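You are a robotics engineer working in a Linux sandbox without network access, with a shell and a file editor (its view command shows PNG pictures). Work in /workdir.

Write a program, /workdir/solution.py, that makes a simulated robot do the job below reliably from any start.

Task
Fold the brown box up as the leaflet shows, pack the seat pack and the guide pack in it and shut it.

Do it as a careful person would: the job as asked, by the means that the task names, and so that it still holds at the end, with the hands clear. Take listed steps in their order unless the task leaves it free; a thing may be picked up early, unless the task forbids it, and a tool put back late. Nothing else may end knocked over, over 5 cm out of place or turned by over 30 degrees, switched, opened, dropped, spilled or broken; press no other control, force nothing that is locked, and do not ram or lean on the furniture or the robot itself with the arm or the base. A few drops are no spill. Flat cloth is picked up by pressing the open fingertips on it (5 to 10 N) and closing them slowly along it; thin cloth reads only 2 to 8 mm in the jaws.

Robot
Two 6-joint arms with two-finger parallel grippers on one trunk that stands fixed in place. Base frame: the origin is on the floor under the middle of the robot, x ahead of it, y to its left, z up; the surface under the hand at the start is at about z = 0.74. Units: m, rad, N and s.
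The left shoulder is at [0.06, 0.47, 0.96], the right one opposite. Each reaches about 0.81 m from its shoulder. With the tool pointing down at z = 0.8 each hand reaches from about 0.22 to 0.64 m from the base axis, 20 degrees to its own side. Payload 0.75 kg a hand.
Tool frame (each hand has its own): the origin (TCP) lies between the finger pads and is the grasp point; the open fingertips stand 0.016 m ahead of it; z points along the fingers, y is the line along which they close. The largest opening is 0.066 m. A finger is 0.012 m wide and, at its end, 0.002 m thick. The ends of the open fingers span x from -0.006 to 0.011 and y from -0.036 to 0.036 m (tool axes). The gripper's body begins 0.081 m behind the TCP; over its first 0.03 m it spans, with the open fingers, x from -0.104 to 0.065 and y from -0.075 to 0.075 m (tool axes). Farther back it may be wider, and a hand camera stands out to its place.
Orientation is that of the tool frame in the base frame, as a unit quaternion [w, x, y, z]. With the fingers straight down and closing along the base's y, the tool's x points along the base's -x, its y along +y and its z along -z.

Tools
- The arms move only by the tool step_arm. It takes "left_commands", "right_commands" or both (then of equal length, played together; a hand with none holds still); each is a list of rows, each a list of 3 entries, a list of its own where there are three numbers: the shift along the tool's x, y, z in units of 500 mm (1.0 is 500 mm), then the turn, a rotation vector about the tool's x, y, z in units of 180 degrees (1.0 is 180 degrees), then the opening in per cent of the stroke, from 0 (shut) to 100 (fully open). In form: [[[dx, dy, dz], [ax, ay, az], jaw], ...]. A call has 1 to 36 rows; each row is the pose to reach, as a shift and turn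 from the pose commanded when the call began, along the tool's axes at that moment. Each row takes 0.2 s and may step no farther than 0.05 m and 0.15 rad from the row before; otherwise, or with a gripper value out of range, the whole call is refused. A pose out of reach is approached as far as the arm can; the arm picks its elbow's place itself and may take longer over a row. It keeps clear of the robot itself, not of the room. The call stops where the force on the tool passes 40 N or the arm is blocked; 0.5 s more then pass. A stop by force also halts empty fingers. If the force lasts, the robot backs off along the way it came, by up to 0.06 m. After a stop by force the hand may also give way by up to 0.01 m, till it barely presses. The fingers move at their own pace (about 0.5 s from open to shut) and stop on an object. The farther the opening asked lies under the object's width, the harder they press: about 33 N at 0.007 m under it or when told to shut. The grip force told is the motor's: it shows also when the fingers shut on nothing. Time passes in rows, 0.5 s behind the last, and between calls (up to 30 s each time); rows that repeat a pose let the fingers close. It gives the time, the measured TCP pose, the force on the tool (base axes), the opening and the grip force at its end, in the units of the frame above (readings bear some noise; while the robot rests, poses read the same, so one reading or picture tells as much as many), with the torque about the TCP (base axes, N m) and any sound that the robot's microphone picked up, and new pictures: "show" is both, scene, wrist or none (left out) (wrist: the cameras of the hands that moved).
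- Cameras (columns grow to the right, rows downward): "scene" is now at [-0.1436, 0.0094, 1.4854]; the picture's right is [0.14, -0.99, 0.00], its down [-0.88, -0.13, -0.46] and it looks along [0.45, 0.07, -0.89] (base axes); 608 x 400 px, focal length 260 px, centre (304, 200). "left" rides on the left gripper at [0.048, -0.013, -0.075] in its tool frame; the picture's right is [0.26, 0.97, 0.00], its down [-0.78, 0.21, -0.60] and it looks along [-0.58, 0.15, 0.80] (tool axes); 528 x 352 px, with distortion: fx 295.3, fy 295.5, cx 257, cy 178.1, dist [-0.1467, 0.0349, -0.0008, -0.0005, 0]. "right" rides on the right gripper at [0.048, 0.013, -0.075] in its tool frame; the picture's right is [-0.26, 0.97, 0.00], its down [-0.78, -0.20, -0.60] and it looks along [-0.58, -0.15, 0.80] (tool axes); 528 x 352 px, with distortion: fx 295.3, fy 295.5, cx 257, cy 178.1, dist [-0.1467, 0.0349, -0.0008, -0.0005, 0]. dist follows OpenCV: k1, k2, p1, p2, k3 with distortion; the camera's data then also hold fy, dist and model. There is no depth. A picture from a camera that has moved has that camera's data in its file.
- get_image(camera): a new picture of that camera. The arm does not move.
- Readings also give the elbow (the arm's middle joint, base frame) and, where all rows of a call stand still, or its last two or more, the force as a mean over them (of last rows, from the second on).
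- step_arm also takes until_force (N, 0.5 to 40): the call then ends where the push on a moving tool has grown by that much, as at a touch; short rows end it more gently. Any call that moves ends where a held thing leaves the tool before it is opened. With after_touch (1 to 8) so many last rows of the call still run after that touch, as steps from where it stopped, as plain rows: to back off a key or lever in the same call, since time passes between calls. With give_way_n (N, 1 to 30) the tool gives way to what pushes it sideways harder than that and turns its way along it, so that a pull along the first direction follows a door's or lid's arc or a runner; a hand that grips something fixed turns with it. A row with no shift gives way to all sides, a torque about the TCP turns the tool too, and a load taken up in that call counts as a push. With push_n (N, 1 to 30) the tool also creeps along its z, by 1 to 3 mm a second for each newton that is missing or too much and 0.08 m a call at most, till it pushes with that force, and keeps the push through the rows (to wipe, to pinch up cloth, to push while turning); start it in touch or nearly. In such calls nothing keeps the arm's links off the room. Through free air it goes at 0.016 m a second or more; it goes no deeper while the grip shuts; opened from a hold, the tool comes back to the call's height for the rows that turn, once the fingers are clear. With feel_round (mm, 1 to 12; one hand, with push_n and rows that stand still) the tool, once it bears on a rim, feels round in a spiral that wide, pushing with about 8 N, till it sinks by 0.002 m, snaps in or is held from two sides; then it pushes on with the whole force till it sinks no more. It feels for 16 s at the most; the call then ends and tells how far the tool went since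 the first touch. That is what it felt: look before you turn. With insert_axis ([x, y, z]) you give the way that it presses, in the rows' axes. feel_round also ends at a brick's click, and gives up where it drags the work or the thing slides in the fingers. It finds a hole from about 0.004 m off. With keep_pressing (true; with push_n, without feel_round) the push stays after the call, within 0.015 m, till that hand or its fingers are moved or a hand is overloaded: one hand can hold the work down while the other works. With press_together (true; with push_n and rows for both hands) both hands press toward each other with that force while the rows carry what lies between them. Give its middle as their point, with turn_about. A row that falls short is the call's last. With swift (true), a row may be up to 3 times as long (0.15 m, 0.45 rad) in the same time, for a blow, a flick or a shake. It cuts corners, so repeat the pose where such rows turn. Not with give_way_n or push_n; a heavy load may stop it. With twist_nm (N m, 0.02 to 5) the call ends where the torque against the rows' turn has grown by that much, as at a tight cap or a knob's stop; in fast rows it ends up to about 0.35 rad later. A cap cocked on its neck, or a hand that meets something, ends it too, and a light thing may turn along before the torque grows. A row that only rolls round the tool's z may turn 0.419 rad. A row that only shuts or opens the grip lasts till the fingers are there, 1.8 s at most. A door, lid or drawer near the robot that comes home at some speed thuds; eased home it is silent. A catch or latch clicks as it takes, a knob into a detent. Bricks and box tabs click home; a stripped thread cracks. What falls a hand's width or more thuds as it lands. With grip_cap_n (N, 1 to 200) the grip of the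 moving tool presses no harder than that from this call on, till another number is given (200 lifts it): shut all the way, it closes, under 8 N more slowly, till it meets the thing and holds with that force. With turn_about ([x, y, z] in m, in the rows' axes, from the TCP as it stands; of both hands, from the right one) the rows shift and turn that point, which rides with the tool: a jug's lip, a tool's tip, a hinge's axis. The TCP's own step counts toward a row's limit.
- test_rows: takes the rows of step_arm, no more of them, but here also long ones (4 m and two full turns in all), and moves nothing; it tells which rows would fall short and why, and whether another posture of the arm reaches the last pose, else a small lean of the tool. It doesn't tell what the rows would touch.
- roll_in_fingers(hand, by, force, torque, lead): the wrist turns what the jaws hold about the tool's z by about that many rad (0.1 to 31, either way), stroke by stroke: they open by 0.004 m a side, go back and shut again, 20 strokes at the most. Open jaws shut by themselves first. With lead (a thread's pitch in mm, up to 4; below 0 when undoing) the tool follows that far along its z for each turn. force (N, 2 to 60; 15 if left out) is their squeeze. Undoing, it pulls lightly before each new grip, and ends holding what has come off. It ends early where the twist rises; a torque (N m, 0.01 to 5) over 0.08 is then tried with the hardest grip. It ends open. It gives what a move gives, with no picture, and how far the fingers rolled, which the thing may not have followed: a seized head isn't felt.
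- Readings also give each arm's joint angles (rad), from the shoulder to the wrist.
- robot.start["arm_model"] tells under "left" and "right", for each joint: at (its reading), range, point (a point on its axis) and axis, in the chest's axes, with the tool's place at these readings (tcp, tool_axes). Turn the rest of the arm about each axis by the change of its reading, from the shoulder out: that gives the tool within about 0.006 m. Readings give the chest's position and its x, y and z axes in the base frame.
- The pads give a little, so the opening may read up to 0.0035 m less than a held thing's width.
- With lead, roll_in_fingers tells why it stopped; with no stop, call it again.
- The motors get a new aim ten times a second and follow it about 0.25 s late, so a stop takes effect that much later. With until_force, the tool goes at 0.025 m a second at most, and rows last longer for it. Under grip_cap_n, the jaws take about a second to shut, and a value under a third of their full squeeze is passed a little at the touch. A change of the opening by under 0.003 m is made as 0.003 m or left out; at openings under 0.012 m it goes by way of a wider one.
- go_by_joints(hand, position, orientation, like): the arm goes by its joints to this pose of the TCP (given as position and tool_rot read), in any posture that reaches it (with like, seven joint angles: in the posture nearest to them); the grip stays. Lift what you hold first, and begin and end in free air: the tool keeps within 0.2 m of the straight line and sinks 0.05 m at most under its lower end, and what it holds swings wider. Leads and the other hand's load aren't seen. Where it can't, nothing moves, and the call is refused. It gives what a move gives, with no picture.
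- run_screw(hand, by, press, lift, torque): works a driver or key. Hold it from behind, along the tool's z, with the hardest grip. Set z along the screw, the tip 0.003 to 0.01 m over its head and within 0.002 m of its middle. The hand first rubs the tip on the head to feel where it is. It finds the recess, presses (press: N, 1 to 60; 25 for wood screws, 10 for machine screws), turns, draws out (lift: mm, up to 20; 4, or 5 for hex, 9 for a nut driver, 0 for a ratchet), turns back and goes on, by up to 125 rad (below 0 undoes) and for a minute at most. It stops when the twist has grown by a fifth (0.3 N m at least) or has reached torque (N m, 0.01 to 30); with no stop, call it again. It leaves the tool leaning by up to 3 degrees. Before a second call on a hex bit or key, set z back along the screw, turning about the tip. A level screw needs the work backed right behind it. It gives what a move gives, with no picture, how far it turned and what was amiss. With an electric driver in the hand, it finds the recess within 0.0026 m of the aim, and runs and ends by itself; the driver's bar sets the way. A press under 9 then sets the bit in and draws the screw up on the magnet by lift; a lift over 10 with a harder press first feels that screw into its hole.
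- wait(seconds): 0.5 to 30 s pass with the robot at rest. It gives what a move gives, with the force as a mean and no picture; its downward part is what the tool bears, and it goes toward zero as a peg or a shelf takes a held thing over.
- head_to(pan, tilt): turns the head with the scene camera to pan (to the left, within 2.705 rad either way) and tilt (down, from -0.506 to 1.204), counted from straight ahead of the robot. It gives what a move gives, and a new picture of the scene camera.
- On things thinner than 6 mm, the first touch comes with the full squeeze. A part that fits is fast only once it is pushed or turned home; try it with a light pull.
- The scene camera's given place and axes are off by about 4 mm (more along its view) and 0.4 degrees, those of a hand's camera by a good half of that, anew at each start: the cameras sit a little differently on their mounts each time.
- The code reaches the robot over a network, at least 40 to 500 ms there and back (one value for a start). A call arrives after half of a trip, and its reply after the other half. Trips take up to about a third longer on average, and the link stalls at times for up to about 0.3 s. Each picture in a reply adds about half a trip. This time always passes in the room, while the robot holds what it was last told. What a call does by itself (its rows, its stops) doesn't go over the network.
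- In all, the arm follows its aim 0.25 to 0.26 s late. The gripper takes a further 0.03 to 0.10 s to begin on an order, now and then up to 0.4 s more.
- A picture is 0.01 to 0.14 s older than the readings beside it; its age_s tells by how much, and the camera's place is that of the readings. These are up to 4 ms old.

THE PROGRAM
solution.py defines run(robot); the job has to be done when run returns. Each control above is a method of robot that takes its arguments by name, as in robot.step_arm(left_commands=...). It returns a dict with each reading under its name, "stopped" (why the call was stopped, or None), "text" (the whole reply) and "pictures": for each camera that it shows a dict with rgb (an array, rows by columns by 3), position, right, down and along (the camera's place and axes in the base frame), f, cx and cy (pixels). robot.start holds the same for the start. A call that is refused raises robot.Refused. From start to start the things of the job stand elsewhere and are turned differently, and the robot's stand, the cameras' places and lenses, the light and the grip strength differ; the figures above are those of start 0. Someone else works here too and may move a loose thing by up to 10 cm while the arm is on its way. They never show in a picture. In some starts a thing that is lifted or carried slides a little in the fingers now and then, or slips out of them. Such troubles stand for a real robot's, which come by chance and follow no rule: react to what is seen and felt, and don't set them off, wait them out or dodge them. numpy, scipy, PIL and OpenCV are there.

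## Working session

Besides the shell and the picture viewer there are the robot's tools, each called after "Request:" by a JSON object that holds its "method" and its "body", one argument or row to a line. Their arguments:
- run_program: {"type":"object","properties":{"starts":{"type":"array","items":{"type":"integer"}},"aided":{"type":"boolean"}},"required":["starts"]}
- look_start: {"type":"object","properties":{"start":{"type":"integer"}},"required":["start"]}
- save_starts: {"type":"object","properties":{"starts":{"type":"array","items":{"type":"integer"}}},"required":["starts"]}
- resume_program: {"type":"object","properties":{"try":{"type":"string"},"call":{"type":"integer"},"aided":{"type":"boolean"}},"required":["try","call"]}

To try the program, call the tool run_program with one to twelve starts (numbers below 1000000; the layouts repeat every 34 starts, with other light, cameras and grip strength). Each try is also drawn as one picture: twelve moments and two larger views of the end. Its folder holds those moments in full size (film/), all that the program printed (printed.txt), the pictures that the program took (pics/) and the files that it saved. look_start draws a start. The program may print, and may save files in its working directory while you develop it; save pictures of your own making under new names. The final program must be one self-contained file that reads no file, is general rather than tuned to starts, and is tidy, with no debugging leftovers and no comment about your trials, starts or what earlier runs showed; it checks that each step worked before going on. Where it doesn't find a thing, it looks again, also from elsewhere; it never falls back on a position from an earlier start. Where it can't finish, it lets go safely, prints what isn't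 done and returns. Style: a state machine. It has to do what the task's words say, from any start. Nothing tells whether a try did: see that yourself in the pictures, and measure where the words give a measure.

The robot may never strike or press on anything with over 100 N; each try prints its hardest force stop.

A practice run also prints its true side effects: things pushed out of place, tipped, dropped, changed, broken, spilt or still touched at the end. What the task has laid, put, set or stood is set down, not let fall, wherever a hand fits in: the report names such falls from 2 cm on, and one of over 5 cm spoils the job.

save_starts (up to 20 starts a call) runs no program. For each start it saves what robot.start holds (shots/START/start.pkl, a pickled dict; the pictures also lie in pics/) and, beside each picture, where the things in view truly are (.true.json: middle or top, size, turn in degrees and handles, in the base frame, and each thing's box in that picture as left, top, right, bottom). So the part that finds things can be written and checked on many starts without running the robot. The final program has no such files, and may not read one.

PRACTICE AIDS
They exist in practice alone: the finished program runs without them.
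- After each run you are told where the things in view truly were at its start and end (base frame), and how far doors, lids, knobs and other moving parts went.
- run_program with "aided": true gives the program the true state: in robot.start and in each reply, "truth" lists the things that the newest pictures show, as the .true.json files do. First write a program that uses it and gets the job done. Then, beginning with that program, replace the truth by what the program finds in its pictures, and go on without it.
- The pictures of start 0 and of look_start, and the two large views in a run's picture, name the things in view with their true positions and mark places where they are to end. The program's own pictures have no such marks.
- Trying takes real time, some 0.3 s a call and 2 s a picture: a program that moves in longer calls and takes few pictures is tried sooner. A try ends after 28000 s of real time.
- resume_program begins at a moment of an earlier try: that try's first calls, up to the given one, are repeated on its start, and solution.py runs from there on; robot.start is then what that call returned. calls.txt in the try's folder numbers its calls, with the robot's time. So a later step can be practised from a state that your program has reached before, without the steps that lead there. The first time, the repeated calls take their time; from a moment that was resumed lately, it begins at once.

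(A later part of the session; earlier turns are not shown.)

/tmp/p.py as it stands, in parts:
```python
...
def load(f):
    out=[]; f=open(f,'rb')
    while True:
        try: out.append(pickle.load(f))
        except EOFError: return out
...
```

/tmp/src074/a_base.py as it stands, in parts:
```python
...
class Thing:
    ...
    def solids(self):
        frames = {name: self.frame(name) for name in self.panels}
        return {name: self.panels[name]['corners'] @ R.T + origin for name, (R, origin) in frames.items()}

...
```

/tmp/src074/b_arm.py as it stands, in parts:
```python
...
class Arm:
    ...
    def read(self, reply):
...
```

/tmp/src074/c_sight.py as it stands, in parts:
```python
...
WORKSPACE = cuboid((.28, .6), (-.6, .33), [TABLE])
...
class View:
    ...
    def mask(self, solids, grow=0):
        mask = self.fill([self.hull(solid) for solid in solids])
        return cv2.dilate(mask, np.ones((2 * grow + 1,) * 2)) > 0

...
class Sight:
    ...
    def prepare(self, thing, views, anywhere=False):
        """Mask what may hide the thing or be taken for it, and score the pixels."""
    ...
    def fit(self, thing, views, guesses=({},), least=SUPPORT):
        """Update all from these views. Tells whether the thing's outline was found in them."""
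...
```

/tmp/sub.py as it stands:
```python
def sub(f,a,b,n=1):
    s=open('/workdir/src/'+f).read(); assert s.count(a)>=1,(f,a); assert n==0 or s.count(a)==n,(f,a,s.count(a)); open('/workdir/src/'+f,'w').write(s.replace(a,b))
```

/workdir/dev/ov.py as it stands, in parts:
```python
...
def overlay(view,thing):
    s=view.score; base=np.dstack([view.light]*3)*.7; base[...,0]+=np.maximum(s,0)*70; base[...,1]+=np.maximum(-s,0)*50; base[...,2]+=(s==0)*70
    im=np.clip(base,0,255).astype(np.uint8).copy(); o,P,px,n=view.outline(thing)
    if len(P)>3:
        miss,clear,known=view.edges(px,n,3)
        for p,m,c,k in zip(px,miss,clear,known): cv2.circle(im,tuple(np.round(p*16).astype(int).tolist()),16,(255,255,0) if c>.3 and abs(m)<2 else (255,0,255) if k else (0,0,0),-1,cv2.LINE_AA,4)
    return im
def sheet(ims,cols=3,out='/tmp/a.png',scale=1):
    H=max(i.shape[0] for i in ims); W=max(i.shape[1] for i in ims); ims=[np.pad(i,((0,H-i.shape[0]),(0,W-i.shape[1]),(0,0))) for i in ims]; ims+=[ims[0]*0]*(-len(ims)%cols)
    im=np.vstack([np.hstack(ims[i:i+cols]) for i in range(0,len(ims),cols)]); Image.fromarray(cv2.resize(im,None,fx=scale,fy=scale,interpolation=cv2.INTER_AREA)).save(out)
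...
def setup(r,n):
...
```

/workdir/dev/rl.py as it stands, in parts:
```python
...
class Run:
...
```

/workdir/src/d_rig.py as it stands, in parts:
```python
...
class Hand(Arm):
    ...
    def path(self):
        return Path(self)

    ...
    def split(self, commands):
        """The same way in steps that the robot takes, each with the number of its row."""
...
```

```bash
cd /workdir; cat src/c_sight.py
```

```text
# ---------------------------------------------------------------- seeing

NEAR = 0.02                                                # nothing nearer to a camera is drawn
SUPPORT = .55                                              # least share of an outline that has to be seen
CELL = 0.004                                               # of the plan view of the table
PLAN = np.stack(np.broadcast_arrays(np.arange(0, .95, CELL)[:, None], np.arange(-.9, .7, CELL), TABLE), -1)
TEAL = np.array([.94, 1.04, 1.01])
WORKSPACE = cuboid((.28, .6), (-.6, .33), [TABLE])
AREA = (np.abs(PLAN - [.47, -.085, TABLE]) < [.25, .515, 1]).all(2)   # in which a thing's middle is sought
PLATE = cuboid((0, .187), (-.6, .6), (.775, .833))          # on which the arms stand


def sample(image, pixels):
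    flat = np.asarray(pixels, np.float32).reshape(len(pixels), -1, 2)
    return cv2.remap(image, flat[..., 0], flat[..., 1], cv2.INTER_LINEAR).reshape(pixels.shape[:-1])


class View:
    """One picture, freed of its distortion, and the place of the camera that took it."""

    def __init__(self, camera, picture, arm=None, balance=None):
        self.camera, self.arm, self.f = camera, arm, picture['f']
        self.given = np.array(picture['position'], float), orthonormal([picture[k] for k in ('right', 'down', 'along')])
        self.origin, self.R = self.given
        rgb = np.asarray(picture['rgb'])
        rim = 24 if 'dist' in picture else 0
        self.shape = rgb.shape[0] + 2 * rim, rgb.shape[1] + 2 * rim
        self.centre = np.array([picture['cx'], picture['cy']]) + rim
        lens = np.array([[self.f, 0, picture['cx']], [0, picture.get('fy', self.f), picture['cy']], [0, 0, 1]])
        ideal = np.array([[self.f, 0, self.centre[0]], [0, self.f, self.centre[1]], [0, 0, 1]])
        maps = cv2.initUndistortRectifyMap(lens, np.array(picture.get('dist', [0] * 5), float), None, ideal,
                                           self.shape[::-1], cv2.CV_32FC1)
        colour = cv2.remap(cv2.GaussianBlur(rgb.astype(np.float32), (0, 0), .6), *maps, cv2.INTER_LINEAR)
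        self.light = colour.mean(2)
        self.inside = cv2.erode(cv2.remap(np.ones(rgb.shape[:2], np.uint8), *maps, cv2.INTER_NEAREST),
                                np.ones((5, 5)), borderValue=0) > 0
        self.dark = self.light < .45 * np.percentile(self.light[self.inside], 85)
        self.balance = self.table_balance(colour) if balance is None else balance
        colour = np.minimum(colour * self.balance, 265)
        tone = np.log((colour + 10) / (285 - colour))      # undoes the paling of bright colours
        self.warmth = (tone @ [1, -.6, -.4]).astype(np.float32)
        self.green = (tone @ [-.5, 1, -.5]).astype(np.float32)
        if arm:
            self.q = arm.q

    def table_balance(self, colour):
        """The gains of red, green and blue that give the table its usual colour in this camera."""
        seen = colour[self.inside & ~self.dark & self.mask([WORKSPACE])]
        if len(seen) < 1000:
            return np.ones(3)
        green = seen[:, 1] / seen.sum(1)
        table = np.median(seen[green >= np.percentile(green, 60)], axis=0)
        return table.mean() / table * TEAL

    def place(self, mount, offset=None):
        """Put the camera where errors of its mount and of the arm's joints take it."""
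        origin, R = self.given
        if self.arm:
            p0, R0 = self.arm.chain.forward(self.q)[:2]
            p1, R1, self.joint_points, self.joint_axes = self.arm.chain.forward(self.q + offset)
            origin, R = p1 + R1 @ R0.T @ (origin - p0), R1 @ R0.T @ R
        self.origin, self.R = origin + R @ mount[:3], R @ turned(mount[3:])

    def project(self, points):
        seen = (points - self.origin) @ self.R
        return self.f * seen[..., :2] / np.maximum(seen[..., 2:], 1e-3) + self.centre

    def hull(self, solid):
        """The corners of a convex solid that make its outline in the picture, in order."""
        depth = (solid - self.origin) @ self.R[:, 2] - NEAR
        ahead = depth > 0
        if not ahead.any():
            return solid[:0]
        if not ahead.all():
            share = (depth[ahead, None] / (depth[ahead, None] - depth[~ahead]))[..., None]
            solid = np.r_[solid[ahead], (solid[ahead, None] * (1 - share) + solid[~ahead] * share).reshape(-1, 3)]
        return solid[cv2.convexHull(self.project(solid).astype(np.float32), returnPoints=False).ravel()]

    def fill(self, hulls):
        mask = np.zeros(self.shape, np.uint8)
        for hull in hulls:
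            if len(hull):
                cv2.fillConvexPoly(mask, np.round(self.project(hull) * 4).astype(np.int32), 1, shift=2)
        return mask

    def mask(self, solids, grow=0):
        mask = self.fill([self.hull(solid) for solid in solids])
        return cv2.dilate(mask, np.ones((2 * grow + 1,) * 2)) > 0

    def classify(self, thing, hidden, card, anywhere):
        """Score each pixel from 1, coloured like the thing, to -1; 0 is for what tells nothing.
        Where card lies behind a pack, the pack has to stand out from that."""
        known, solids = self.inside & ~hidden, thing.solids().values()
        tone = thing.tint[0] * self.warmth + thing.tint[1] * self.green
        self.known, self.card = known, card
        if (card & known).sum() > 100:
            tone -= card * self.card_tone(tone[card & known], self.light[card & known])
        if anywhere:
            inner = outer = tone[known & ~self.dark & self.mask([WORKSPACE])]
        else:
            within, around = self.mask(solids), self.mask(solids, 40 if self.arm else 12)
            inner, outer = (tone[known & ~self.dark & part] for part in (within, around & ~within))
        if len(outer) < 100:
            self.score = np.zeros(self.shape, np.float32)
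            return
        low = np.percentile(outer, 30 if thing.creases else 55)
        low = np.median(outer[np.abs(outer - low) < .2])
        inner = inner[inner > low + .3]
        high = np.median(inner) if len(inner) > 20 else low + .7
        score = np.clip((tone - low) / np.clip((high - low) / 2, .22, .55) - 1, -1, 1)
        if not thing.creases:
            label = np.ones((int(.028 * self.f / max(norm(thing.middle - self.origin), .12)) | 1,) * 2)
            score = cv2.morphologyEx(np.where(known & ~self.dark, score, -1), cv2.MORPH_CLOSE, label).clip(score)
        shade = cv2.morphologyEx((self.dark & (score < 0)).astype(np.uint8), cv2.MORPH_OPEN, np.ones((5, 5)))
        self.score = (score * (known & (cv2.dilate(shade, np.ones((5, 5))) == 0))).astype(np.float32)

    def card_tone(self, tones, lights):
        """The tone that card has at each pixel's brightness. It is richer in the shade."""
        parts = np.array_split(np.argsort(lights), 8)[:-1]
        tones = np.maximum.accumulate([np.percentile(tones[part], 60) for part in parts[::-1]])[::-1]
        return np.interp(self.light, [np.median(lights[part]) for part in parts], np.maximum(tones, 0))

    def plans(self):
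        """Plan views of the table with the scores for the thing, and with those for bare table or card."""
        greens = self.green[self.known & self.mask([WORKSPACE])]
        level = np.percentile(greens, 70) if len(greens) else 0
        bare = (np.clip(1 + (self.green - level) / .08 + 9 * self.card, -1, 1) * self.known).astype(np.float32)
        ahead = (PLAN - self.origin) @ self.R[:, 2] > NEAR
        return [sample(image, self.project(PLAN)) * ahead for image in (self.score, bare)]

    def match(self, thing, plans):
        """How well the thing, turned as it is, matches the plan views with its middle in each cell."""
        shadows = [(self.origin + (solid - self.origin) * ((TABLE - self.origin[2]) / (solid[:, 2:] - self.origin[2]))
                    - thing.middle)[:, 1::-1] / CELL for solid in thing.solids().values()]
        span = np.vstack(shadows + [(0, 0)]).clip(-99, 99)
        middle = 6 - np.floor(span.min(0)).astype(int)
        shape = np.zeros((span.max(0).astype(int) + middle + 7)[::-1], np.uint8)
        for shadow in shadows:
            cv2.fillConvexPoly(shape, cv2.convexHull(np.round((shadow + middle) * 4).astype(np.int32)), 1, shift=2)
        shape = shape.astype(np.float32)
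        ring = (cv2.dilate(shape, np.ones((9, 9))) - shape) / 2
        return sum(cv2.filter2D(plan, -1, template, anchor=tuple(middle.tolist()), borderType=cv2.BORDER_CONSTANT)
                   for plan, template in zip(plans, (shape - ring, ring)))

    def outline(self, thing):
        """Points along the thing's outline: their panel, place, pixel and outward normal."""
        hulls = {name: self.hull(solid) for name, solid in thing.solids().items()}
        self.covered = self.fill(hulls.values())
        start, end = np.vstack(list(hulls.values())), np.vstack([np.roll(h, -1, 0) for h in hulls.values()])
        owner = np.repeat(np.arange(len(hulls)), [len(h) for h in hulls.values()])
        count = (np.linalg.norm(end - start, axis=1) / .005).astype(int)
        edge = np.repeat(np.arange(len(count)), count)
        share = (np.arange(len(edge)) - np.repeat(np.cumsum(count) - count, count) + .5) / count[edge]
        points = start[edge] + (end - start)[edge] * share[:, None]
        pixels, along = self.project(points), (self.project(end) - self.project(start))[edge]
        normals = along[:, ::-1] * [1, -1] / np.maximum(np.linalg.norm(along, axis=1), 1e-6)[:, None]
        keep = (pixels > 3).all(1) & (pixels < np.array(self.shape[::-1]) - 4).all(1)
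        beside = np.round(pixels[keep] + 2.2 * normals[keep]).astype(int)
        keep[keep] = self.covered[beside[:, 1], beside[:, 0]] == 0
        return owner[edge][keep], points[keep], pixels[keep], normals[keep]

    def edges(self, pixels, normals, radius):
        """How far out along each normal the thing's colour ends, and how clearly."""
        pitch = max(radius / 8, .5)
        reach, side = int(round(radius / pitch)), max(3, int(round(2 / pitch)))
        line = np.arange(-reach - side + .5, reach + side) * pitch
        image = self.score if pitch < 1.5 else cv2.blur(self.score, (int(pitch) | 1,) * 2)
        profile = sample(image, pixels[:, None] + line[:, None] * normals[:, None])
        sums = np.c_[np.zeros(len(pixels)), np.cumsum(profile, 1)]
        means = (sums[:, side:] - sums[:, :-side]) / side
        inner, outer = means[:, :-side], means[:, side:]
        shifts = np.arange(-reach, reach + 1) * pitch
        step = (inner - outer) / 2 * ((inner > .15) & (outer < -.1))
        best = np.argmax(step * (1 - .3 * (shifts / radius) ** 2), 1)
        rows = np.arange(len(best))
        window = best[:, None] + np.arange(2 * side)
        top, bottom = profile[rows, best][:, None], profile[rows, best + 2 * side - 1][:, None]
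        share = np.clip((profile[rows[:, None], window] - bottom) / np.maximum(top - bottom, .3), 0, 1)
        known = np.abs(profile[:, reach:reach + 2 * side]).min(1) > 0
        return shifts[best] + (share.sum(1) - side) * pitch, step[rows, best], known


class Sight:
    """A Kalman filter over the things, the joints' offsets and the cameras' mounts.

    It fits the things' outlines to pictures. Each camera also has small errors that hold only
    for the posture of its last look."""

    OFFSETS = np.radians([.8, .8, .8, 2.5, 1.5, 3.])
    POSTURE = {SCENE: np.repeat([.0007, .0007], 3), **dict.fromkeys(HANDS, np.radians([.1, .1, .15, .4, .3, .4]))}

    def __init__(self, arms, things):
        self.arms, self.things = arms, things
        spread = {('mount', SCENE): np.repeat([.005, .008], 3), ('posture', SCENE): self.POSTURE[SCENE]}
        for hand in HANDS:
            spread['mount', hand] = np.repeat([.0025, .004], 3)
            spread['offsets', hand], spread['posture', hand] = self.OFFSETS, self.POSTURE[hand]
        for thing in things:
            spread[thing.name] = np.r_[.01, .01, .0005, 5., .01, .01, np.full(len(thing.creases), .1)]
        ends = np.cumsum([len(values) for values in spread.values()])
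        self.index = {key: np.arange(end - len(values), end) for (key, values), end in zip(spread.items(), ends)}
        self.P = np.diag(np.concatenate(list(spread.values())) ** 2)
        self.x = np.zeros(len(self.P))
        self.known = set()

    def forget(self, index, spread):
        self.P[index, :] = self.P[:, index] = 0
        self.P[index, index] = np.square(spread)

    def loosen(self, thing, shift=0., turn=0., creases=()):
        """The thing may have moved, taken any of its shapes, and bent these creases within their spreads."""
        index, spreads = self.index[thing.name], dict(creases)
        self.P[index[[0, 1, 3]], index[[0, 1, 3]]] += np.square([shift, shift, turn])
        for name in set().union(*thing.shapes):
            values = [thing.but(shape)[name] for shape in thing.shapes + [{}]]
            spreads[name] = np.ptp(values) / 2 + (3 if name in thing.creases else .002)
        for name, spread in spreads.items():
            self.forget(index[thing.keys.index(name)], spread)

    def lay(self, thing, state):
        """A hand has laid a pack flat there."""
        thing.state, thing.shapes = state, [{}]
        self.forget(self.index[thing.name], [.004, .004, .0005, 4, .01, .01])
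        self.known.add(thing)

    def remount(self, camera):
        self.P[self.index['mount', camera], self.index['mount', camera]] += np.repeat([.002, .004], 3) ** 2

    def touch(self, arm, miss):
        """The fingertips rest on a known surface, but are taken to be this much higher."""
        slope = np.zeros(len(self.x))
        for kind in ('offsets', 'posture'):
            slope[self.index[kind, arm.name]] = arm.chain.jacobian(arm.q + arm.offset, TIP)[2]
        gain = self.P @ slope / (slope @ self.P @ slope + .0006 ** 2)
        self.x, self.P = self.x - gain * miss, self.P - np.outer(gain, slope @ self.P)
        arm.offset = self.joint_offsets(self.x, arm.name)

    def joint_offsets(self, x, hand):
        return x[self.index['offsets', hand]] + x[self.index['posture', hand]]

    def arrange(self, x, thing, views):
        for view in views:
            mount = x[self.index['mount', view.camera]]
            if view.arm:
                view.place(mount, self.joint_offsets(x, view.camera))
            else:
                view.place(mount + x[self.index['posture', SCENE]])
        return thing.but(dict(zip(thing.keys, x[self.index[thing.name]])))

    def slopes(self, thing, view, owner, points, pixels, normals):
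        """How far each outline point moves along its normal, in pixels, with each unknown."""
        depth = (points - view.origin) @ view.R[:, 2]
        push = np.c_[normals * view.f, -((pixels - view.centre) * normals).sum(1)] / depth[:, None] @ view.R.T
        moment = np.cross(points, push)

        def about(pivot, axis):
            return moment @ axis - push @ np.cross(axis, pivot)
        J, index = np.zeros((len(points), len(self.x))), self.index[thing.name]
        J[:, index[:3]] = push
        for i, axis in zip(index[3:], (Z, spin(Z, thing['yaw']) @ Y, thing.R @ X)):
            J[:, i] = np.radians(about(thing.middle, axis))
        for i, crease in zip(index[6:], thing.creases):
            (R, origin), piece = thing.frame(crease), thing.panels[crease]
            carried = np.array([thing.carries(crease, name) for name in thing.panels])[owner]
            J[:, i] = np.radians(about(origin + R @ piece['pivot'], R @ piece['axis'])) * carried
        J[:, self.index['mount', view.camera]] = -np.c_[push @ view.R, (moment - np.cross(view.origin, push)) @ view.R]
        if view.arm:
            joints = -np.column_stack([about(*joint) for joint in zip(view.joint_points, view.joint_axes)])
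            J[:, self.index['offsets', view.camera]] = J[:, self.index['posture', view.camera]] = joints
        else:
            J[:, self.index['posture', SCENE]] = J[:, self.index['mount', SCENE]]
        return J, view.f / depth * 1e-3

    def descend(self, thing, views, prior, x):
        """Fit the outline from one first guess, from wide searches to narrow ones."""
        information, P = np.linalg.inv(self.P), self.P
        for widest in (40, 28, 20, 14, 10, 7, 5, 4, 3, 3):
            now, H, g, fits = self.arrange(x, thing, views), information.copy(), information @ (prior - x), []
            for view in views:
                owner, points, pixels, normals = view.outline(now)
                if len(points) < 4:
                    continue
                J, scale = self.slopes(now, view, owner, points, pixels, normals)
                radius = np.clip(2.5 * np.sqrt(np.percentile(((J @ self.P) * J).sum(1), 80)), 3, widest)
                miss, clear, known = view.edges(pixels, normals, radius)
                noise = np.hypot(.3 + radius / 15, .5 * scale)
                outlying = 1 + (miss / (.25 * radius + noise)) ** 2
                weight = np.clip(2 * clear - .3, 0, 1) / outlying ** 2 / (3 * noise ** 2)
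                H += (J.T * weight) @ J
                g += J.T @ (weight * miss)
                fits += list(((clear > .3) & (np.abs(miss) < 1 + 1.5 * scale))[known])
            P = np.linalg.inv(H)
            x = x + P @ g
        now, cover = self.arrange(x, thing, views), 0.
        for view in views:
            view.outline(now)
            cover += (view.score * view.covered).sum() * (norm(now.middle - view.origin) / view.f * 1e3) ** 2
        surprise = (x - prior) @ information @ (x - prior)
        return dict(x=x, P=P, merit=cover + 15 * (2 * sum(fits) - len(fits)) - 10 * surprise,
                    support=np.mean(fits) if len(fits) > 12 else 0.)

    def prepare(self, thing, views, anywhere=False):
        """Mask what may hide the thing or be taken for it, and score the pixels."""
        self.x[self.index[thing.name]] = [thing[key] for key in thing.keys]
        self.arrange(self.x, thing, views)
        others = self.known - {thing}
        packs = [other.corners() for other in others if not other.creases]
        card = [solid for other in others if other.creases for solid in other.solids().values()]
        for view in views:
            robot = [solid for arm in self.arms.values()
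                     for solid in (arm.solids()[:6] if arm is view.arm else arm.solids() + arm.links())]
            grow = 4 if view.arm else 2
            hidden = view.mask(robot + [PLATE], grow) | view.mask(packs, grow - 1)
            view.classify(thing, hidden, view.mask(card, grow), anywhere)

    def search(self, thing, views, guesses):
        """These guesses, each moved to where it matches the views best; the best come first."""
        self.prepare(thing, views, True)
        plans, matches = {view: view.plans() for view in views}, []
        for guess in map(thing.but, guesses):
            merits = sum(view.match(guess, plans[view]) for view in views)[AREA]
            x, y, _ = PLAN[AREA][merits.argmax()]
            matches.append((merits.max(), guess.placed(x, y, guess['yaw']).state))
        return [state for _, state in sorted(matches, key=lambda match: -match[0])]

    def locate(self, thing, views):
        """Find a thing that may lie anywhere and be turned any way. Tells whether it was found.
        A pack is taken to lie flat unless another of its shapes fits clearly better."""
        if thing.creases:
            return self.seek(thing, views, thing.shapes, range(-180, 180, 8), 3, 8, SUPPORT)
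        choices = [thing.shapes[:1], thing.shapes][:len(thing.shapes)]
        return any(self.seek(thing, views, shapes, range(-90, 90, 30), 24, 60, least)
                   for least in (.85, .7, SUPPORT) for shapes in choices)

    def seek(self, thing, views, shapes, yaws, tries, turn, least):
        """Fit a thing from the best few places at which these shapes match the views."""
        before = thing.state, thing.shapes, self.P.copy()
        guesses = self.search(thing, views, [{**shape, 'yaw': yaw} for yaw in yaws for shape in shapes])
        thing.state, thing.shapes = guesses[0], shapes
        self.forget(self.index[thing.name][:6], [.015, .015, .001, turn, .01, .01])
        self.loosen(thing)
        near = [guess for guess in guesses[:tries] if norm(thing.but(guess).middle - thing.middle) < .08]
        if self.fit(thing, views, near, least):
            self.known.add(thing)
            return True
        thing.state, thing.shapes, self.P = before
        return False

    def clearance(self, view, thing):
        """How far each cell of the plan view lies from anything but the bare table and this thing."""
        self.prepare(thing, [view], True)
        view.known &= ~view.mask(thing.solids().values(), 3)
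        blocked = cv2.blur(view.plans()[1], (9, 9)) < -.1
        return cv2.distanceTransform((~blocked).astype(np.uint8), cv2.DIST_L2, 5) * CELL

    def fit(self, thing, views, guesses=({},), least=SUPPORT):
        """Update all from these views. Tells whether the thing's outline was found in them."""
        for view in views:
            self.x[self.index['posture', view.camera]] = 0
            self.forget(self.index['posture', view.camera], self.POSTURE[view.camera])
        self.prepare(thing, views)
        trials = []
        for guess in guesses:
            x = self.x.copy()
            x[self.index[thing.name]] = [thing.but(guess)[key] for key in thing.keys]
            trials.append(self.descend(thing, views, self.x, x))
        best = max(trials, key=lambda trial: trial['merit'])
        if best['support'] < least:
            return False
        self.x, self.P = best['x'], (best['P'] + best['P'].T) / 2
        thing.state, thing.shapes = self.arrange(self.x, thing, views).state, [{}]
        for hand, arm in self.arms.items():
            arm.offset = self.joint_offsets(self.x, hand)
        return True
```

View /tmp/a.png

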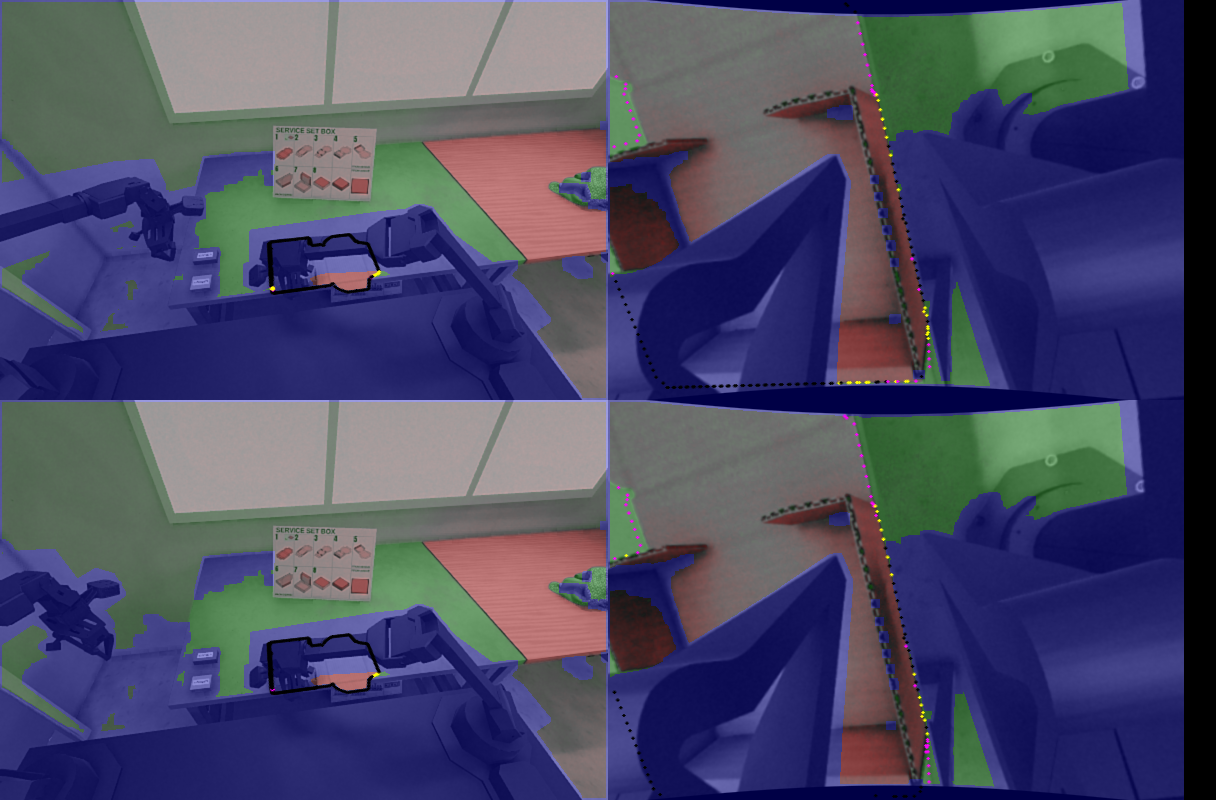

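```bash
cd /workdir; cat > /tmp/t.py <<'EOF'
import sys; sys.argv=['x']
exec(open('/workdir/dev/ov.py').read().split("if __name__")[0])
r=Run('083_start116'); ims=[]
for n in (305,193):
    S,t,views,guesses,tb=setup(r,n); S.prepare(t,views); v=views[-1]
    p=r.log[n][2]['pictures'][v.camera]; rgb=cv2.imdecode(p['rgb'],1); ims.append(rgb)
    tone=v.warmth; ims.append(cv2.applyColorMap(np.clip((tone+.5)*128,0,255).astype(np.uint8),cv2.COLORMAP_TURBO)[...,::-1]); S.fit(t,views,guesses,0); ims.append(overlay(v,t))
    within,around=v.mask(t.solids().values()),v.mask(t.solids().values(),40); k=v.known&~v.dark
    print(n,v.balance,'inner',np.percentile(tone[k&within],[5,25,50,75,95]).round(2),'outer',np.percentile(tone[k&around&~within],[5,30,50,75,95]).round(2),S.last['support'])
sheet(ims,3,scale=.8)
EOF
python3 /tmp/t.py; grep -n -B6 -A8 "^fold_ears:" runs/083_start116/out.txt | cut -c1-200; grep -h " v " runs/083_start116/out.txt | awk '{print $2,$3,$5,$7}' | tr '\n' ';' | cut -c1-3000
```

```text
305 [0.95 0.98 1.06] inner [0.17 0.2  0.22 0.29 0.38] outer [-0.31 -0.08 -0.03 -0.    0.02] 0.5
193 [0.95 0.98 1.06] inner [0.15 0.17 0.18 0.19 0.25] outer [-0.2  -0.04 -0.03 -0.01  0.01] 0.5337837837837838
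142-  m 186 crease.grip r[86.8 -99.8 23.9] e[-0 -0 -3] F[-1 0 -8] w1.9  
143-  m 187 fold_ears.crease r[66.5 -42.7 27.2] e[-0 -1 -1] F[-0 1 -2] w1.9 side+ 84 be+ 146 
144-  m 189 fold_ears.crease r[50.9 -70.7 26.4] e[-0 -0 -2] F[0 -1 1] w1.9 top 0 side+ 87 be+ 86 
145-  m 190 crease.release r[56.5 -70.2 78.8] e[3 0 0] F[2 1 -2] w20.8  
146-  m 191 grip.approach r[-90.4 -99.9 63.3] e[0 -0 2] F[1 2 -15] w45.9  
147- v 193 grip.approach brown sr FAIL 0.53 moved[0 0 0] err[5.2 3.5 0.0]  |  
148:fold_ears: the brown box is not where it was
149-## 193 recover t 433 real 641  
150-  m 194 let_go.release l[-2.8 183.8 41.5] e[-1 2 -3] F[-1 2 4] w65.9  
151-  m 195 let_go.lift l[-0.6 185.7 176.5] e[2 2 -2] F[-2 3 4] w65.9  
152-  m 196 let_go.release r[-95.8 -99.8 112.0] e[-1 0 1] F[-1 -1 10] w45.9  
153-  m 197 let_go.lift r[-95.7 -98.4 179.6] e[0 1 1] F[-1 -1 6] w45.9  
154-  m 199 survey.watch l[-48.0 342.3 198.9] e[1 1 0] F[-2 1 5] w65.9  
155-  m 200 survey.watch r[-41.6 -258.8 199.8] e[-0 0 1] F[-1 -0 2] w65.9  
156- v 203 recover.survey brown slr ok 0.94 moved[-2 0 -0] err[3.5 3.1 0.1]  |  
3 find.seek s 0.99;4 find.seek s 1.00;5 find.seek s 1.00;8 calibrate sl 0.98;11 calibrate sl 0.98;14 calibrate sl 0.98;17 calibrate sl 0.98;20 calibrate sl 0.99;23 calibrate sl 0.92;26 calibrate sl 0.97;30 calibrate sr 0.92;33 calibrate sr 0.96;36 calibrate sr 0.97;39 calibrate sr 0.98;42 calibrate sr 0.98;45 calibrate sr 0.94;48 calibrate sr 0.98;50 clear_table.confirm s 1.00;51 clear_table.confirm s 1.00;54 grip.approach sl 0.97;58 set_aside.carry sl 1.00;62 clear_table.set_aside sl 0.97;65 grip.approach sl 0.98;69 set_aside.carry sl 1.00;73 clear_table.set_aside sl 1.00;77 press.approach sr 0.99;81 slide.drag s 0.99;84 raise_sides.slide sr 0.97;87 pinch.approach sr 0.94;94 raise_sides.pinch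 sr 0.99;97 pinch.approach sr 0.98;105 raise_sides.pinch sr 0.98;108 pinch.approach sr 0.99;117 raise_sides.pinch sr 0.95;120 pinch.approach sr 0.80;127 raise_sides.pinch sr 0.85;130 pinch.approach sr 0.84;138 raise_sides.pinch sr 0.81;141 pinch.approach sr 0.81;150 raise_sides.pinch sr 0.95;153 press.approach sr 0.97;157 slide.drag s 0.94;160 fold_ears.slide sr 0.96;164 press.approach sl 0.88;169 grip.approach sr 0.75;177 grip.approach sr 0.96;185 grip.approach sr 0.95;193 grip.approach sr 0.53;203 recover.survey slr 0.94;209 press.approach sl 0.87;214 grip.approach sr 0.57;225 press.approach sr 0.94;229 slide.drag s 0.91;232 crease_front.slide sr 0.90;236 grip.approach sl 0.94;245 crease_front.survey slr 0.94;248 grip.approach sl 0.90;257 crease_inner.survey slr 0.92;260 press.approach sr 0.76;264 roll_front.approach sl 0.83;272 latch_front sr 0.86;289 latch_front.survey slr 0.93;292 press.approach sl 0.77;298 press.approach sl 0.85;305 grip.approach sr 0.50;311 recover.survey slr 0.85;316 grip.approach sr 0.37;323 recover.survey slr 0.89;328 grip.approach sr 0.54;335 recover.survey slr 0.88;340 grip.approach sr 0.44;347 recover.survey slr 0.86;352 grip.approach sr 0.47;359 recover.survey slr 0.91;364 grip.approach sr 0.35;
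```

View /tmp/a.png

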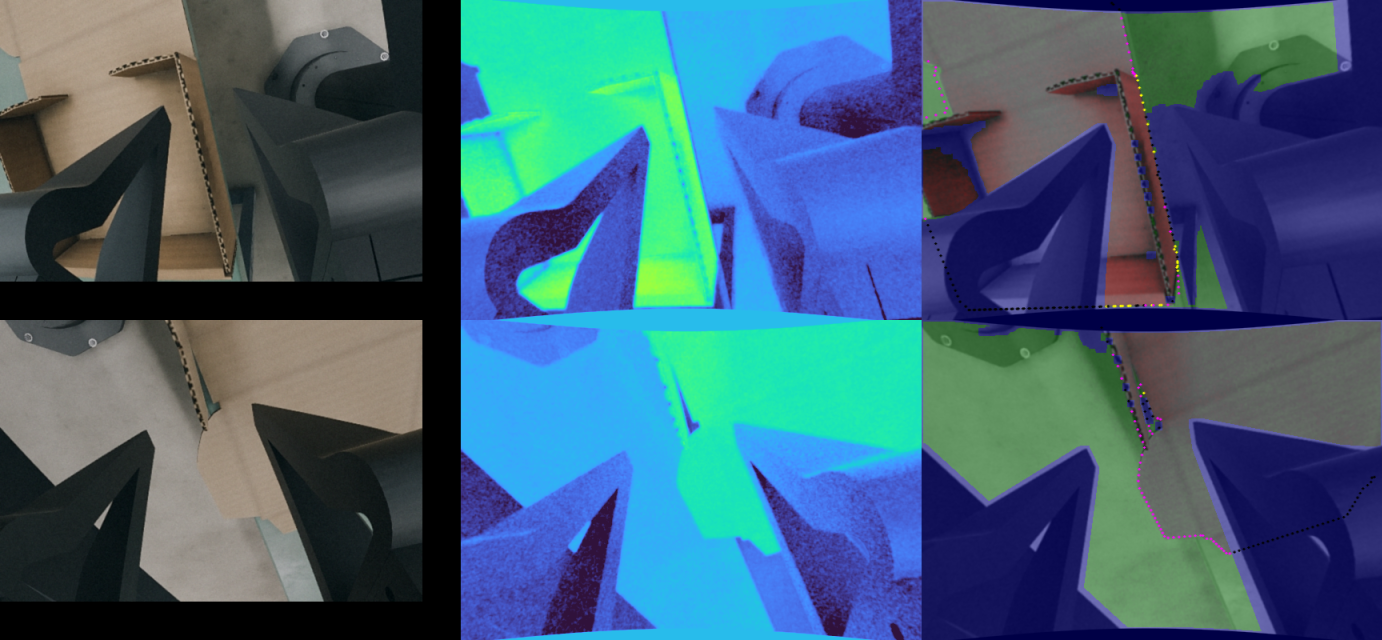

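```bash
cd /workdir; cat dev/reg.py; cat dev/rl.py; cat runs/07[069]_*/out.txt runs/083_*/out.txt | grep " v .* brown " | awk '{k=$3" "$5; n[k]++; if($7<.7) b[k]++; if($6=="FAIL") f[k]++} END{for(k in n) print k,n[k],b[k]+0,f[k]+0}' | sort
```

```text
"""reg.py OUT RUN...: redo all logged fits"""
import sys,os
os.environ['OMP_NUM_THREADS']=os.environ['OPENBLAS_NUM_THREADS']='1'
src=open('/workdir/dev/ov.py').read(); exec(src[:src.index("if __name__")])
cv2.setNumThreads(1)
from multiprocessing import Pool
def one(d):
    r=Run(d); out=[]; T={}; truth={}
    for n,l in r.log.items(): T.update({t['name']:t for t in l[2].get('truth',[])}); truth[n]=dict(T)
    for n in sorted({f[0] for f in r.fits}):
        if n<50: continue
        S,t,views,guesses,tb=setup(r,n)
        if os.environ.get('ONLY','') not in t.name: continue
        S.fit(t,views,guesses,0)
        if t.name!='brown box': q=truth[n].get(t.name); tb=dict(x=q['centre'][0],y=q['centre'][1],yaw=q['yaw'])
        out.append((d,n,t.name,''.join(v.camera[0] for v in views),S.last['support'],S.last['count'],S.last['surprise'],dict(t.state),tb))
    return out,{c:balance(r,c) for c in ('scene','left','right')}
if __name__=='__main__':
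    runs=[os.path.basename(d) for a in sys.argv[2:] for d in sorted(glob.glob('/workdir/runs/%s*'%a))]
    res=Pool().map(one,runs,1); pickle.dump(res,open(sys.argv[1],'wb'))
    for out,B in res:
        b=[o for o in out if o[2]=='brown box']; t=''
        if b:
            sup=np.array([o[4] for o in b]); E=np.array([[(o[7]['x']-o[8]['x'])*1e3,(o[7]['y']-o[8]['y'])*1e3,wrap(o[7]['yaw']-o[8]['yaw'],180)] for o in b]); E=np.abs(E-np.median(E,0))
            t='sup %s err %s'%(np.percentile(sup,[0,10,50]),np.percentile(E,80,axis=0))
        print(out[0][0],t,'seat',np.array(sorted(o[4] for o in out if o[2][0]=='s')[:3]),'guide',np.array(sorted(o[4] for o in out if o[2][0]=='g')[:3]))
import sys,glob,pickle,numpy as np
ns={}; exec(''.join(open(f).read() for f in sorted(glob.glob('/workdir/src/*.py'))),ns); globals().update(ns)
np.set_printoptions(suppress=True,linewidth=200,precision=2)
def load(f):
    out=[]; f=open(f,'rb')
    while True:
        try: out.append(pickle.load(f))
        except EOFError: return out
def rundir(r): return sorted(glob.glob('/workdir/runs/%s*'%r))[0]
class Run:
    def __init__(s,r):
        s.d=rundir(r); s.log={l[3]:l for l in load(s.d+'/log.pkl')}; s.fits=load(s.d+'/fits.pkl'); s.start=list(s.log.values())[0][2]
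    def snap(s,n): return [f for f in s.fits if f[0]<n][-1][4]
    def arm(s,n,h):
        a=Arm(s.start,h); vars(a).update(s.snap(n)['arms'][h]); a.read(s.log[n][2]); return a
    def box(s,n): return Thing('brown box',blank_panels(),(1,0)).but(s.snap(n)['things'][0])
def upgrade(s):
    if 'pitch' in s['things'][0]: return s
    s=dict(s); n=len(s['x']); at=[n-8-14,n-8-14,n-4,n-4,n,n]; s['x']=np.insert(s['x'],at,0); P=np.insert(np.insert(s['P'],at,0,0),at,0,1)
    for i in np.array(at)+np.arange(6): P[i,i]=1e-4
    s['P']=P; s['things']=[{**t,'pitch':0.,'roll':0.} for t in s['things']]; return s

_fit,_descend=Sight.fit,Sight.descend
def _descended(S,*a): S.trials.append(_descend(S,*a)); S.last={'count':0,'surprise':0,**max(S.trials,key=lambda t:t['merit'])}; return S.trials[-1]
def _fitted(S,*a,**k): S.trials=[]; return _fit(S,*a,**k)
Sight.fit,Sight.descend=_fitted,_descended
calibrate sl 336 0 0
calibrate sr 336 3 0
crease_back.slide sr 1 0 0
crease_back.survey slr 47 0 0
crease_front.slide sr 49 0 0
crease_front.survey slr 51 0 0
crease_inner.survey slr 47 0 0
find.seek s 48 0 0
fold_ears.slide sr 47 0 0
fold_lid.check_crease slr 138 0 0
grip.approach sl 147 0 0
grip.approach sr 380 11 7
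latch_front sr 47 0 0
latch_front.survey slr 47 0 0
pack sl 96 3 0
pack.carry sl 92 0 0
pinch.approach sr 289 1 0
press.approach sl 176 0 0
press.approach sr 247 0 0
raise_sides.pinch sr 289 0 0
raise_sides.slide sr 67 0 0
recover.survey slr 32 0 0
roll_front.approach sl 52 0 0
set_aside.carry sl 67 0 0
shut.survey slr 46 0 0
slide.drag s 248 0 0
tuck.approach sr 46 1 0
turn_blank.slide sr 30 0 0
```

```bash
cd /workdir; cat > /tmp/t2.py <<'EOF'
import sys,os; sys.argv=['x']; os.environ['OMP_NUM_THREADS']='1'
exec(open('/workdir/dev/ov.py').read().split("if __name__")[0])
from multiprocessing import Pool
def one(d):
    r=Run(os.path.basename(d)); out={}
    ns=sorted({f[0] for f in r.fits if f[1]=='brown box' and len(f[2])==2})
    for n in (ns[0],ns[7]):
        S,t,views,guesses,tb=setup(r,n); S.prepare(t,views)
        for v in views:
            within=v.mask(t.solids().values()); k=v.known&~v.dark; w=v.mask([WORKSPACE])
            out[v.camera[0]]=np.median(v.warmth[k&within]),np.median(v.warmth[k&w&~v.mask(t.solids().values(),10)])
    return d[-12:],out
res=Pool().map(one,sorted(glob.glob('runs/07[069]_*')+glob.glob('runs/083_*')),1)
for d,o in res: print(d[-3:],' '.join('%s%.2f'%(c,o[c][0]-o[c][1]) for c in 'slr'),end=' | ')
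print(); print(np.percentile([[o[c][1] for c in 'slr'] for d,o in res],[0,50,100],axis=0))
EOF
time python3 /tmp/t2.py
```

```text
t14 s0.46 l0.40 r0.48 | t34 s0.59 l0.72 r0.78 | t44 s1.06 l0.03 r0.56 | t46 s0.70 l0.48 r0.51 | t50 s0.73 l0.67 r0.61 | t51 s0.56 l0.60 r0.56 | t52 s0.53 l0.58 r0.64 | t53 s0.73 l0.68 r0.64 | t54 s0.61 l0.51 r0.72 | t55 s0.44 l0.44 r0.60 | t56 s0.58 l0.48 r0.67 | t57 s0.69 l0.63 r0.59 | 102 s0.59 l0.72 r0.79 | 103 s0.50 l0.49 r0.44 | 104 s0.57 l0.73 r0.69 | 105 s0.77 l0.63 r0.63 | 106 s0.47 l0.67 r0.46 | 107 s0.71 l0.63 r0.73 | 108 s0.82 l0.62 r0.53 | 109 s0.56 l0.69 r0.58 | 110 s0.83 l0.80 r0.58 | 111 s0.55 l0.55 r0.42 | 112 s0.61 l0.05 r0.60 | 113 s0.73 l0.72 r0.65 | 114 s0.65 l0.57 r0.49 | 115 s0.81 l0.71 r0.38 | 116 s0.81 l0.66 r0.42 | 117 s0.59 l0.50 r0.59 | 118 s0.55 l0.54 r0.66 | 119 s0.73 l0.48 r0.49 | 120 s0.66 l0.42 r0.55 | 121 s0.60 l0.54 r0.47 | 122 s0.71 l0.61 r0.61 | 123 s0.71 l0.77 r0.63 | 124 s0.66 l0.54 r0.55 | 125 s0.62 l0.60 r0.52 | 116 s0.81 l0.66 r0.41 | 123 s0.71 l0.77 r0.62 | 126 s0.82 l0.38 r0.51 | 127 s0.81 l0.59 r0.59 | 128 s0.66 l0.66 r0.57 | 129 s0.81 l0.79 r0.51 | 130 s0.52 l0.53 r0.49 | 131 s0.79 l0.72 r0.72 | 132 s0.73 l0.57 r0.42 | 133 s0.70 l0.60 r0.61 | 134 s0.59 l0.47 r0.41 | 135 s0.59 l0.68 r0.61 | 
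[[-0.32 -0.29 -0.59]
 [-0.19 -0.17 -0.23]
 [-0.12 -0.09 -0.11]]
real	0m9.374s
user	0m14.032s
sys	0m3.075s
```

```bash
cd /workdir; time ONLY=brown python3 dev/reg.py /tmp/r0.pkl 083_start116 083_start132 083_start134 079_start115 076_start111 076_start102 076_start112 070_start44 070_start14 083_start131 > /tmp/r0.txt; cut -c1-110 /tmp/r0.txt
```

```text
083_start116 sup [0.35 0.53 0.9 ] err [2.04 1.06 0.26] seat [] guide []
083_start132 sup [0.8  0.87 0.95] err [1.04 0.7  0.23] seat [] guide []
083_start134 sup [0.79 0.89 0.96] err [1.11 1.63 0.22] seat [] guide []
079_start115 sup [0.62 0.83 0.94] err [3.52 1.06 0.3 ] seat [] guide []
076_start111 sup [0.8  0.9  0.96] err [1.3  1.12 0.29] seat [] guide []
076_start102 sup [0.69 0.89 0.96] err [1.44 0.66 0.21] seat [] guide []
076_start112 sup [0.71 0.84 0.92] err [2.45 1.29 0.32] seat [] guide []
070_start44 sup [0.77 0.85 0.95] err [1.15 1.39 0.27] seat [] guide []
070_start14 sup [0.68 0.8  0.92] err [1.31 1.45 0.28] seat [] guide []
083_start131 sup [0.66 0.74 0.92] err [3.04 0.93 0.32] seat [] guide []
real	1m9.974s
user	2m13.283s
sys	0m3.304s
```

```bash
cd /workdir; cp src/c_sight.py /tmp/c_sight_083.py; python3 - <<'EOF'
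exec(open('/workdir/dev/sub.py').read())
sub('c_sight.py',"""        inner = inner[inner > low + .3]
        high = np.median(inner) if len(inner) > 20 else low + .7
        score = np.clip((tone - low) / np.clip((high - low) / 2, .22, .55) - 1, -1, 1)
""","""        faintest = .13 if thing.creases and not anywhere else .3
        inner = inner[inner > low + faintest]
        high = np.median(inner) if len(inner) > 20 else low + .7
        score = np.clip((tone - low) / np.clip((high - low) / 2, .73 * faintest, .55) - 1, -1, 1)
""")
EOF
ONLY=brown python3 dev/reg.py /tmp/r1.pkl 083_start116 083_start132 083_start134 079_start115 076_start111 076_start102 076_start112 070_start44 070_start14 083_start131 > /tmp/r1.txt; cut -c1-110 /tmp/r1.txt
cat > /tmp/cmp.py <<'EOF'
import pickle,sys,numpy as np
A,B=[[o for out,_ in pickle.load(open(f,'rb')) for o in out] for f in sys.argv[1:3]]
for a,b in zip(A,B):
    d=np.hypot(a[7]['x']-b[7]['x'],a[7]['y']-b[7]['y'])*1e3; k=max(a[7],key=lambda k:abs(a[7][k]-b[7][k]))
    if abs(a[4]-b[4])>.08 or d>1.5 or abs(a[7][k]-b[7][k])>4: print(a[0][-6:],a[1],a[2][:5],a[3],'%.2f>%.2f'%(a[4],b[4]),'d%.1f'%d,k,'%.1f %.1f'%(a[7][k],b[7][k]),'true %.1f'%a[8].get(k,0))
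EOF
python3 /tmp/cmp.py /tmp/r0.pkl /tmp/r1.pkl
```

```text
083_start116 sup [0.75 0.8  0.91] err [1.38 1.11 0.24] seat [] guide []
083_start132 sup [0.79 0.87 0.95] err [1.06 0.72 0.23] seat [] guide []
083_start134 sup [0.79 0.89 0.96] err [1.2  1.67 0.2 ] seat [] guide []
079_start115 sup [0.62 0.83 0.95] err [3.52 1.08 0.3 ] seat [] guide []
076_start111 sup [0.8  0.9  0.97] err [1.31 1.14 0.29] seat [] guide []
076_start102 sup [0.69 0.89 0.96] err [1.44 0.66 0.21] seat [] guide []
076_start112 sup [0.72 0.84 0.92] err [2.45 1.31 0.31] seat [] guide []
070_start44 sup [0.78 0.86 0.95] err [1.16 1.35 0.26] seat [] guide []
070_start14 sup [0.68 0.81 0.92] err [1.3  1.53 0.28] seat [] guide []
083_start131 sup [0.66 0.75 0.92] err [3.02 0.95 0.33] seat [] guide []
art116 193 brown sr 0.53>0.89 d0.2 side- 85.0 85.7 true 85.0
art116 214 brown sr 0.57>0.91 d0.2 side- 84.6 85.8 true 85.0
art116 260 brown sr 0.76>0.91 d0.4 side- 83.1 84.4 true 83.3
art116 305 brown sr 0.50>0.84 d1.4 back ear+ 86.3 88.2 true 85.7
art116 316 brown sr 0.37>0.80 d2.3 back ear+ 86.7 87.5 true 85.7
art116 328 brown sr 0.54>0.87 d1.7 back ear+ 86.0 87.8 true 85.7
art116 340 brown sr 0.44>0.77 d2.1 back ear+ 85.8 87.1 true 85.7
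art116 352 brown sr 0.47>0.89 d2.0 back ear+ 85.6 87.2 true 85.7
art116 364 brown sr 0.35>0.77 d1.9 back ear+ 85.4 87.0 true 85.7
art134 401 brown slr 0.93>0.98 d0.2 wing- 70.4 85.8 true 87.5
art115 414 brown slr 0.90>0.93 d1.6 side- 85.9 86.4 true 89.4
art111 268 brown slr 0.94>0.94 d0.1 top 57.8 62.1 true 83.6
art112 250 brown sr 0.80>0.88 d0.1 back ear- 85.9 86.3 true 85.9
art112 412 brown slr 0.94>0.91 d0.2 flap 84.4 66.6 true 85.2
tart44 193 brown sr 0.77>0.96 d0.6 side- 84.6 86.3 true 84.9
tart14 216 brown sr 0.75>0.95 d0.6 side- 86.0 85.8 true 83.8
```

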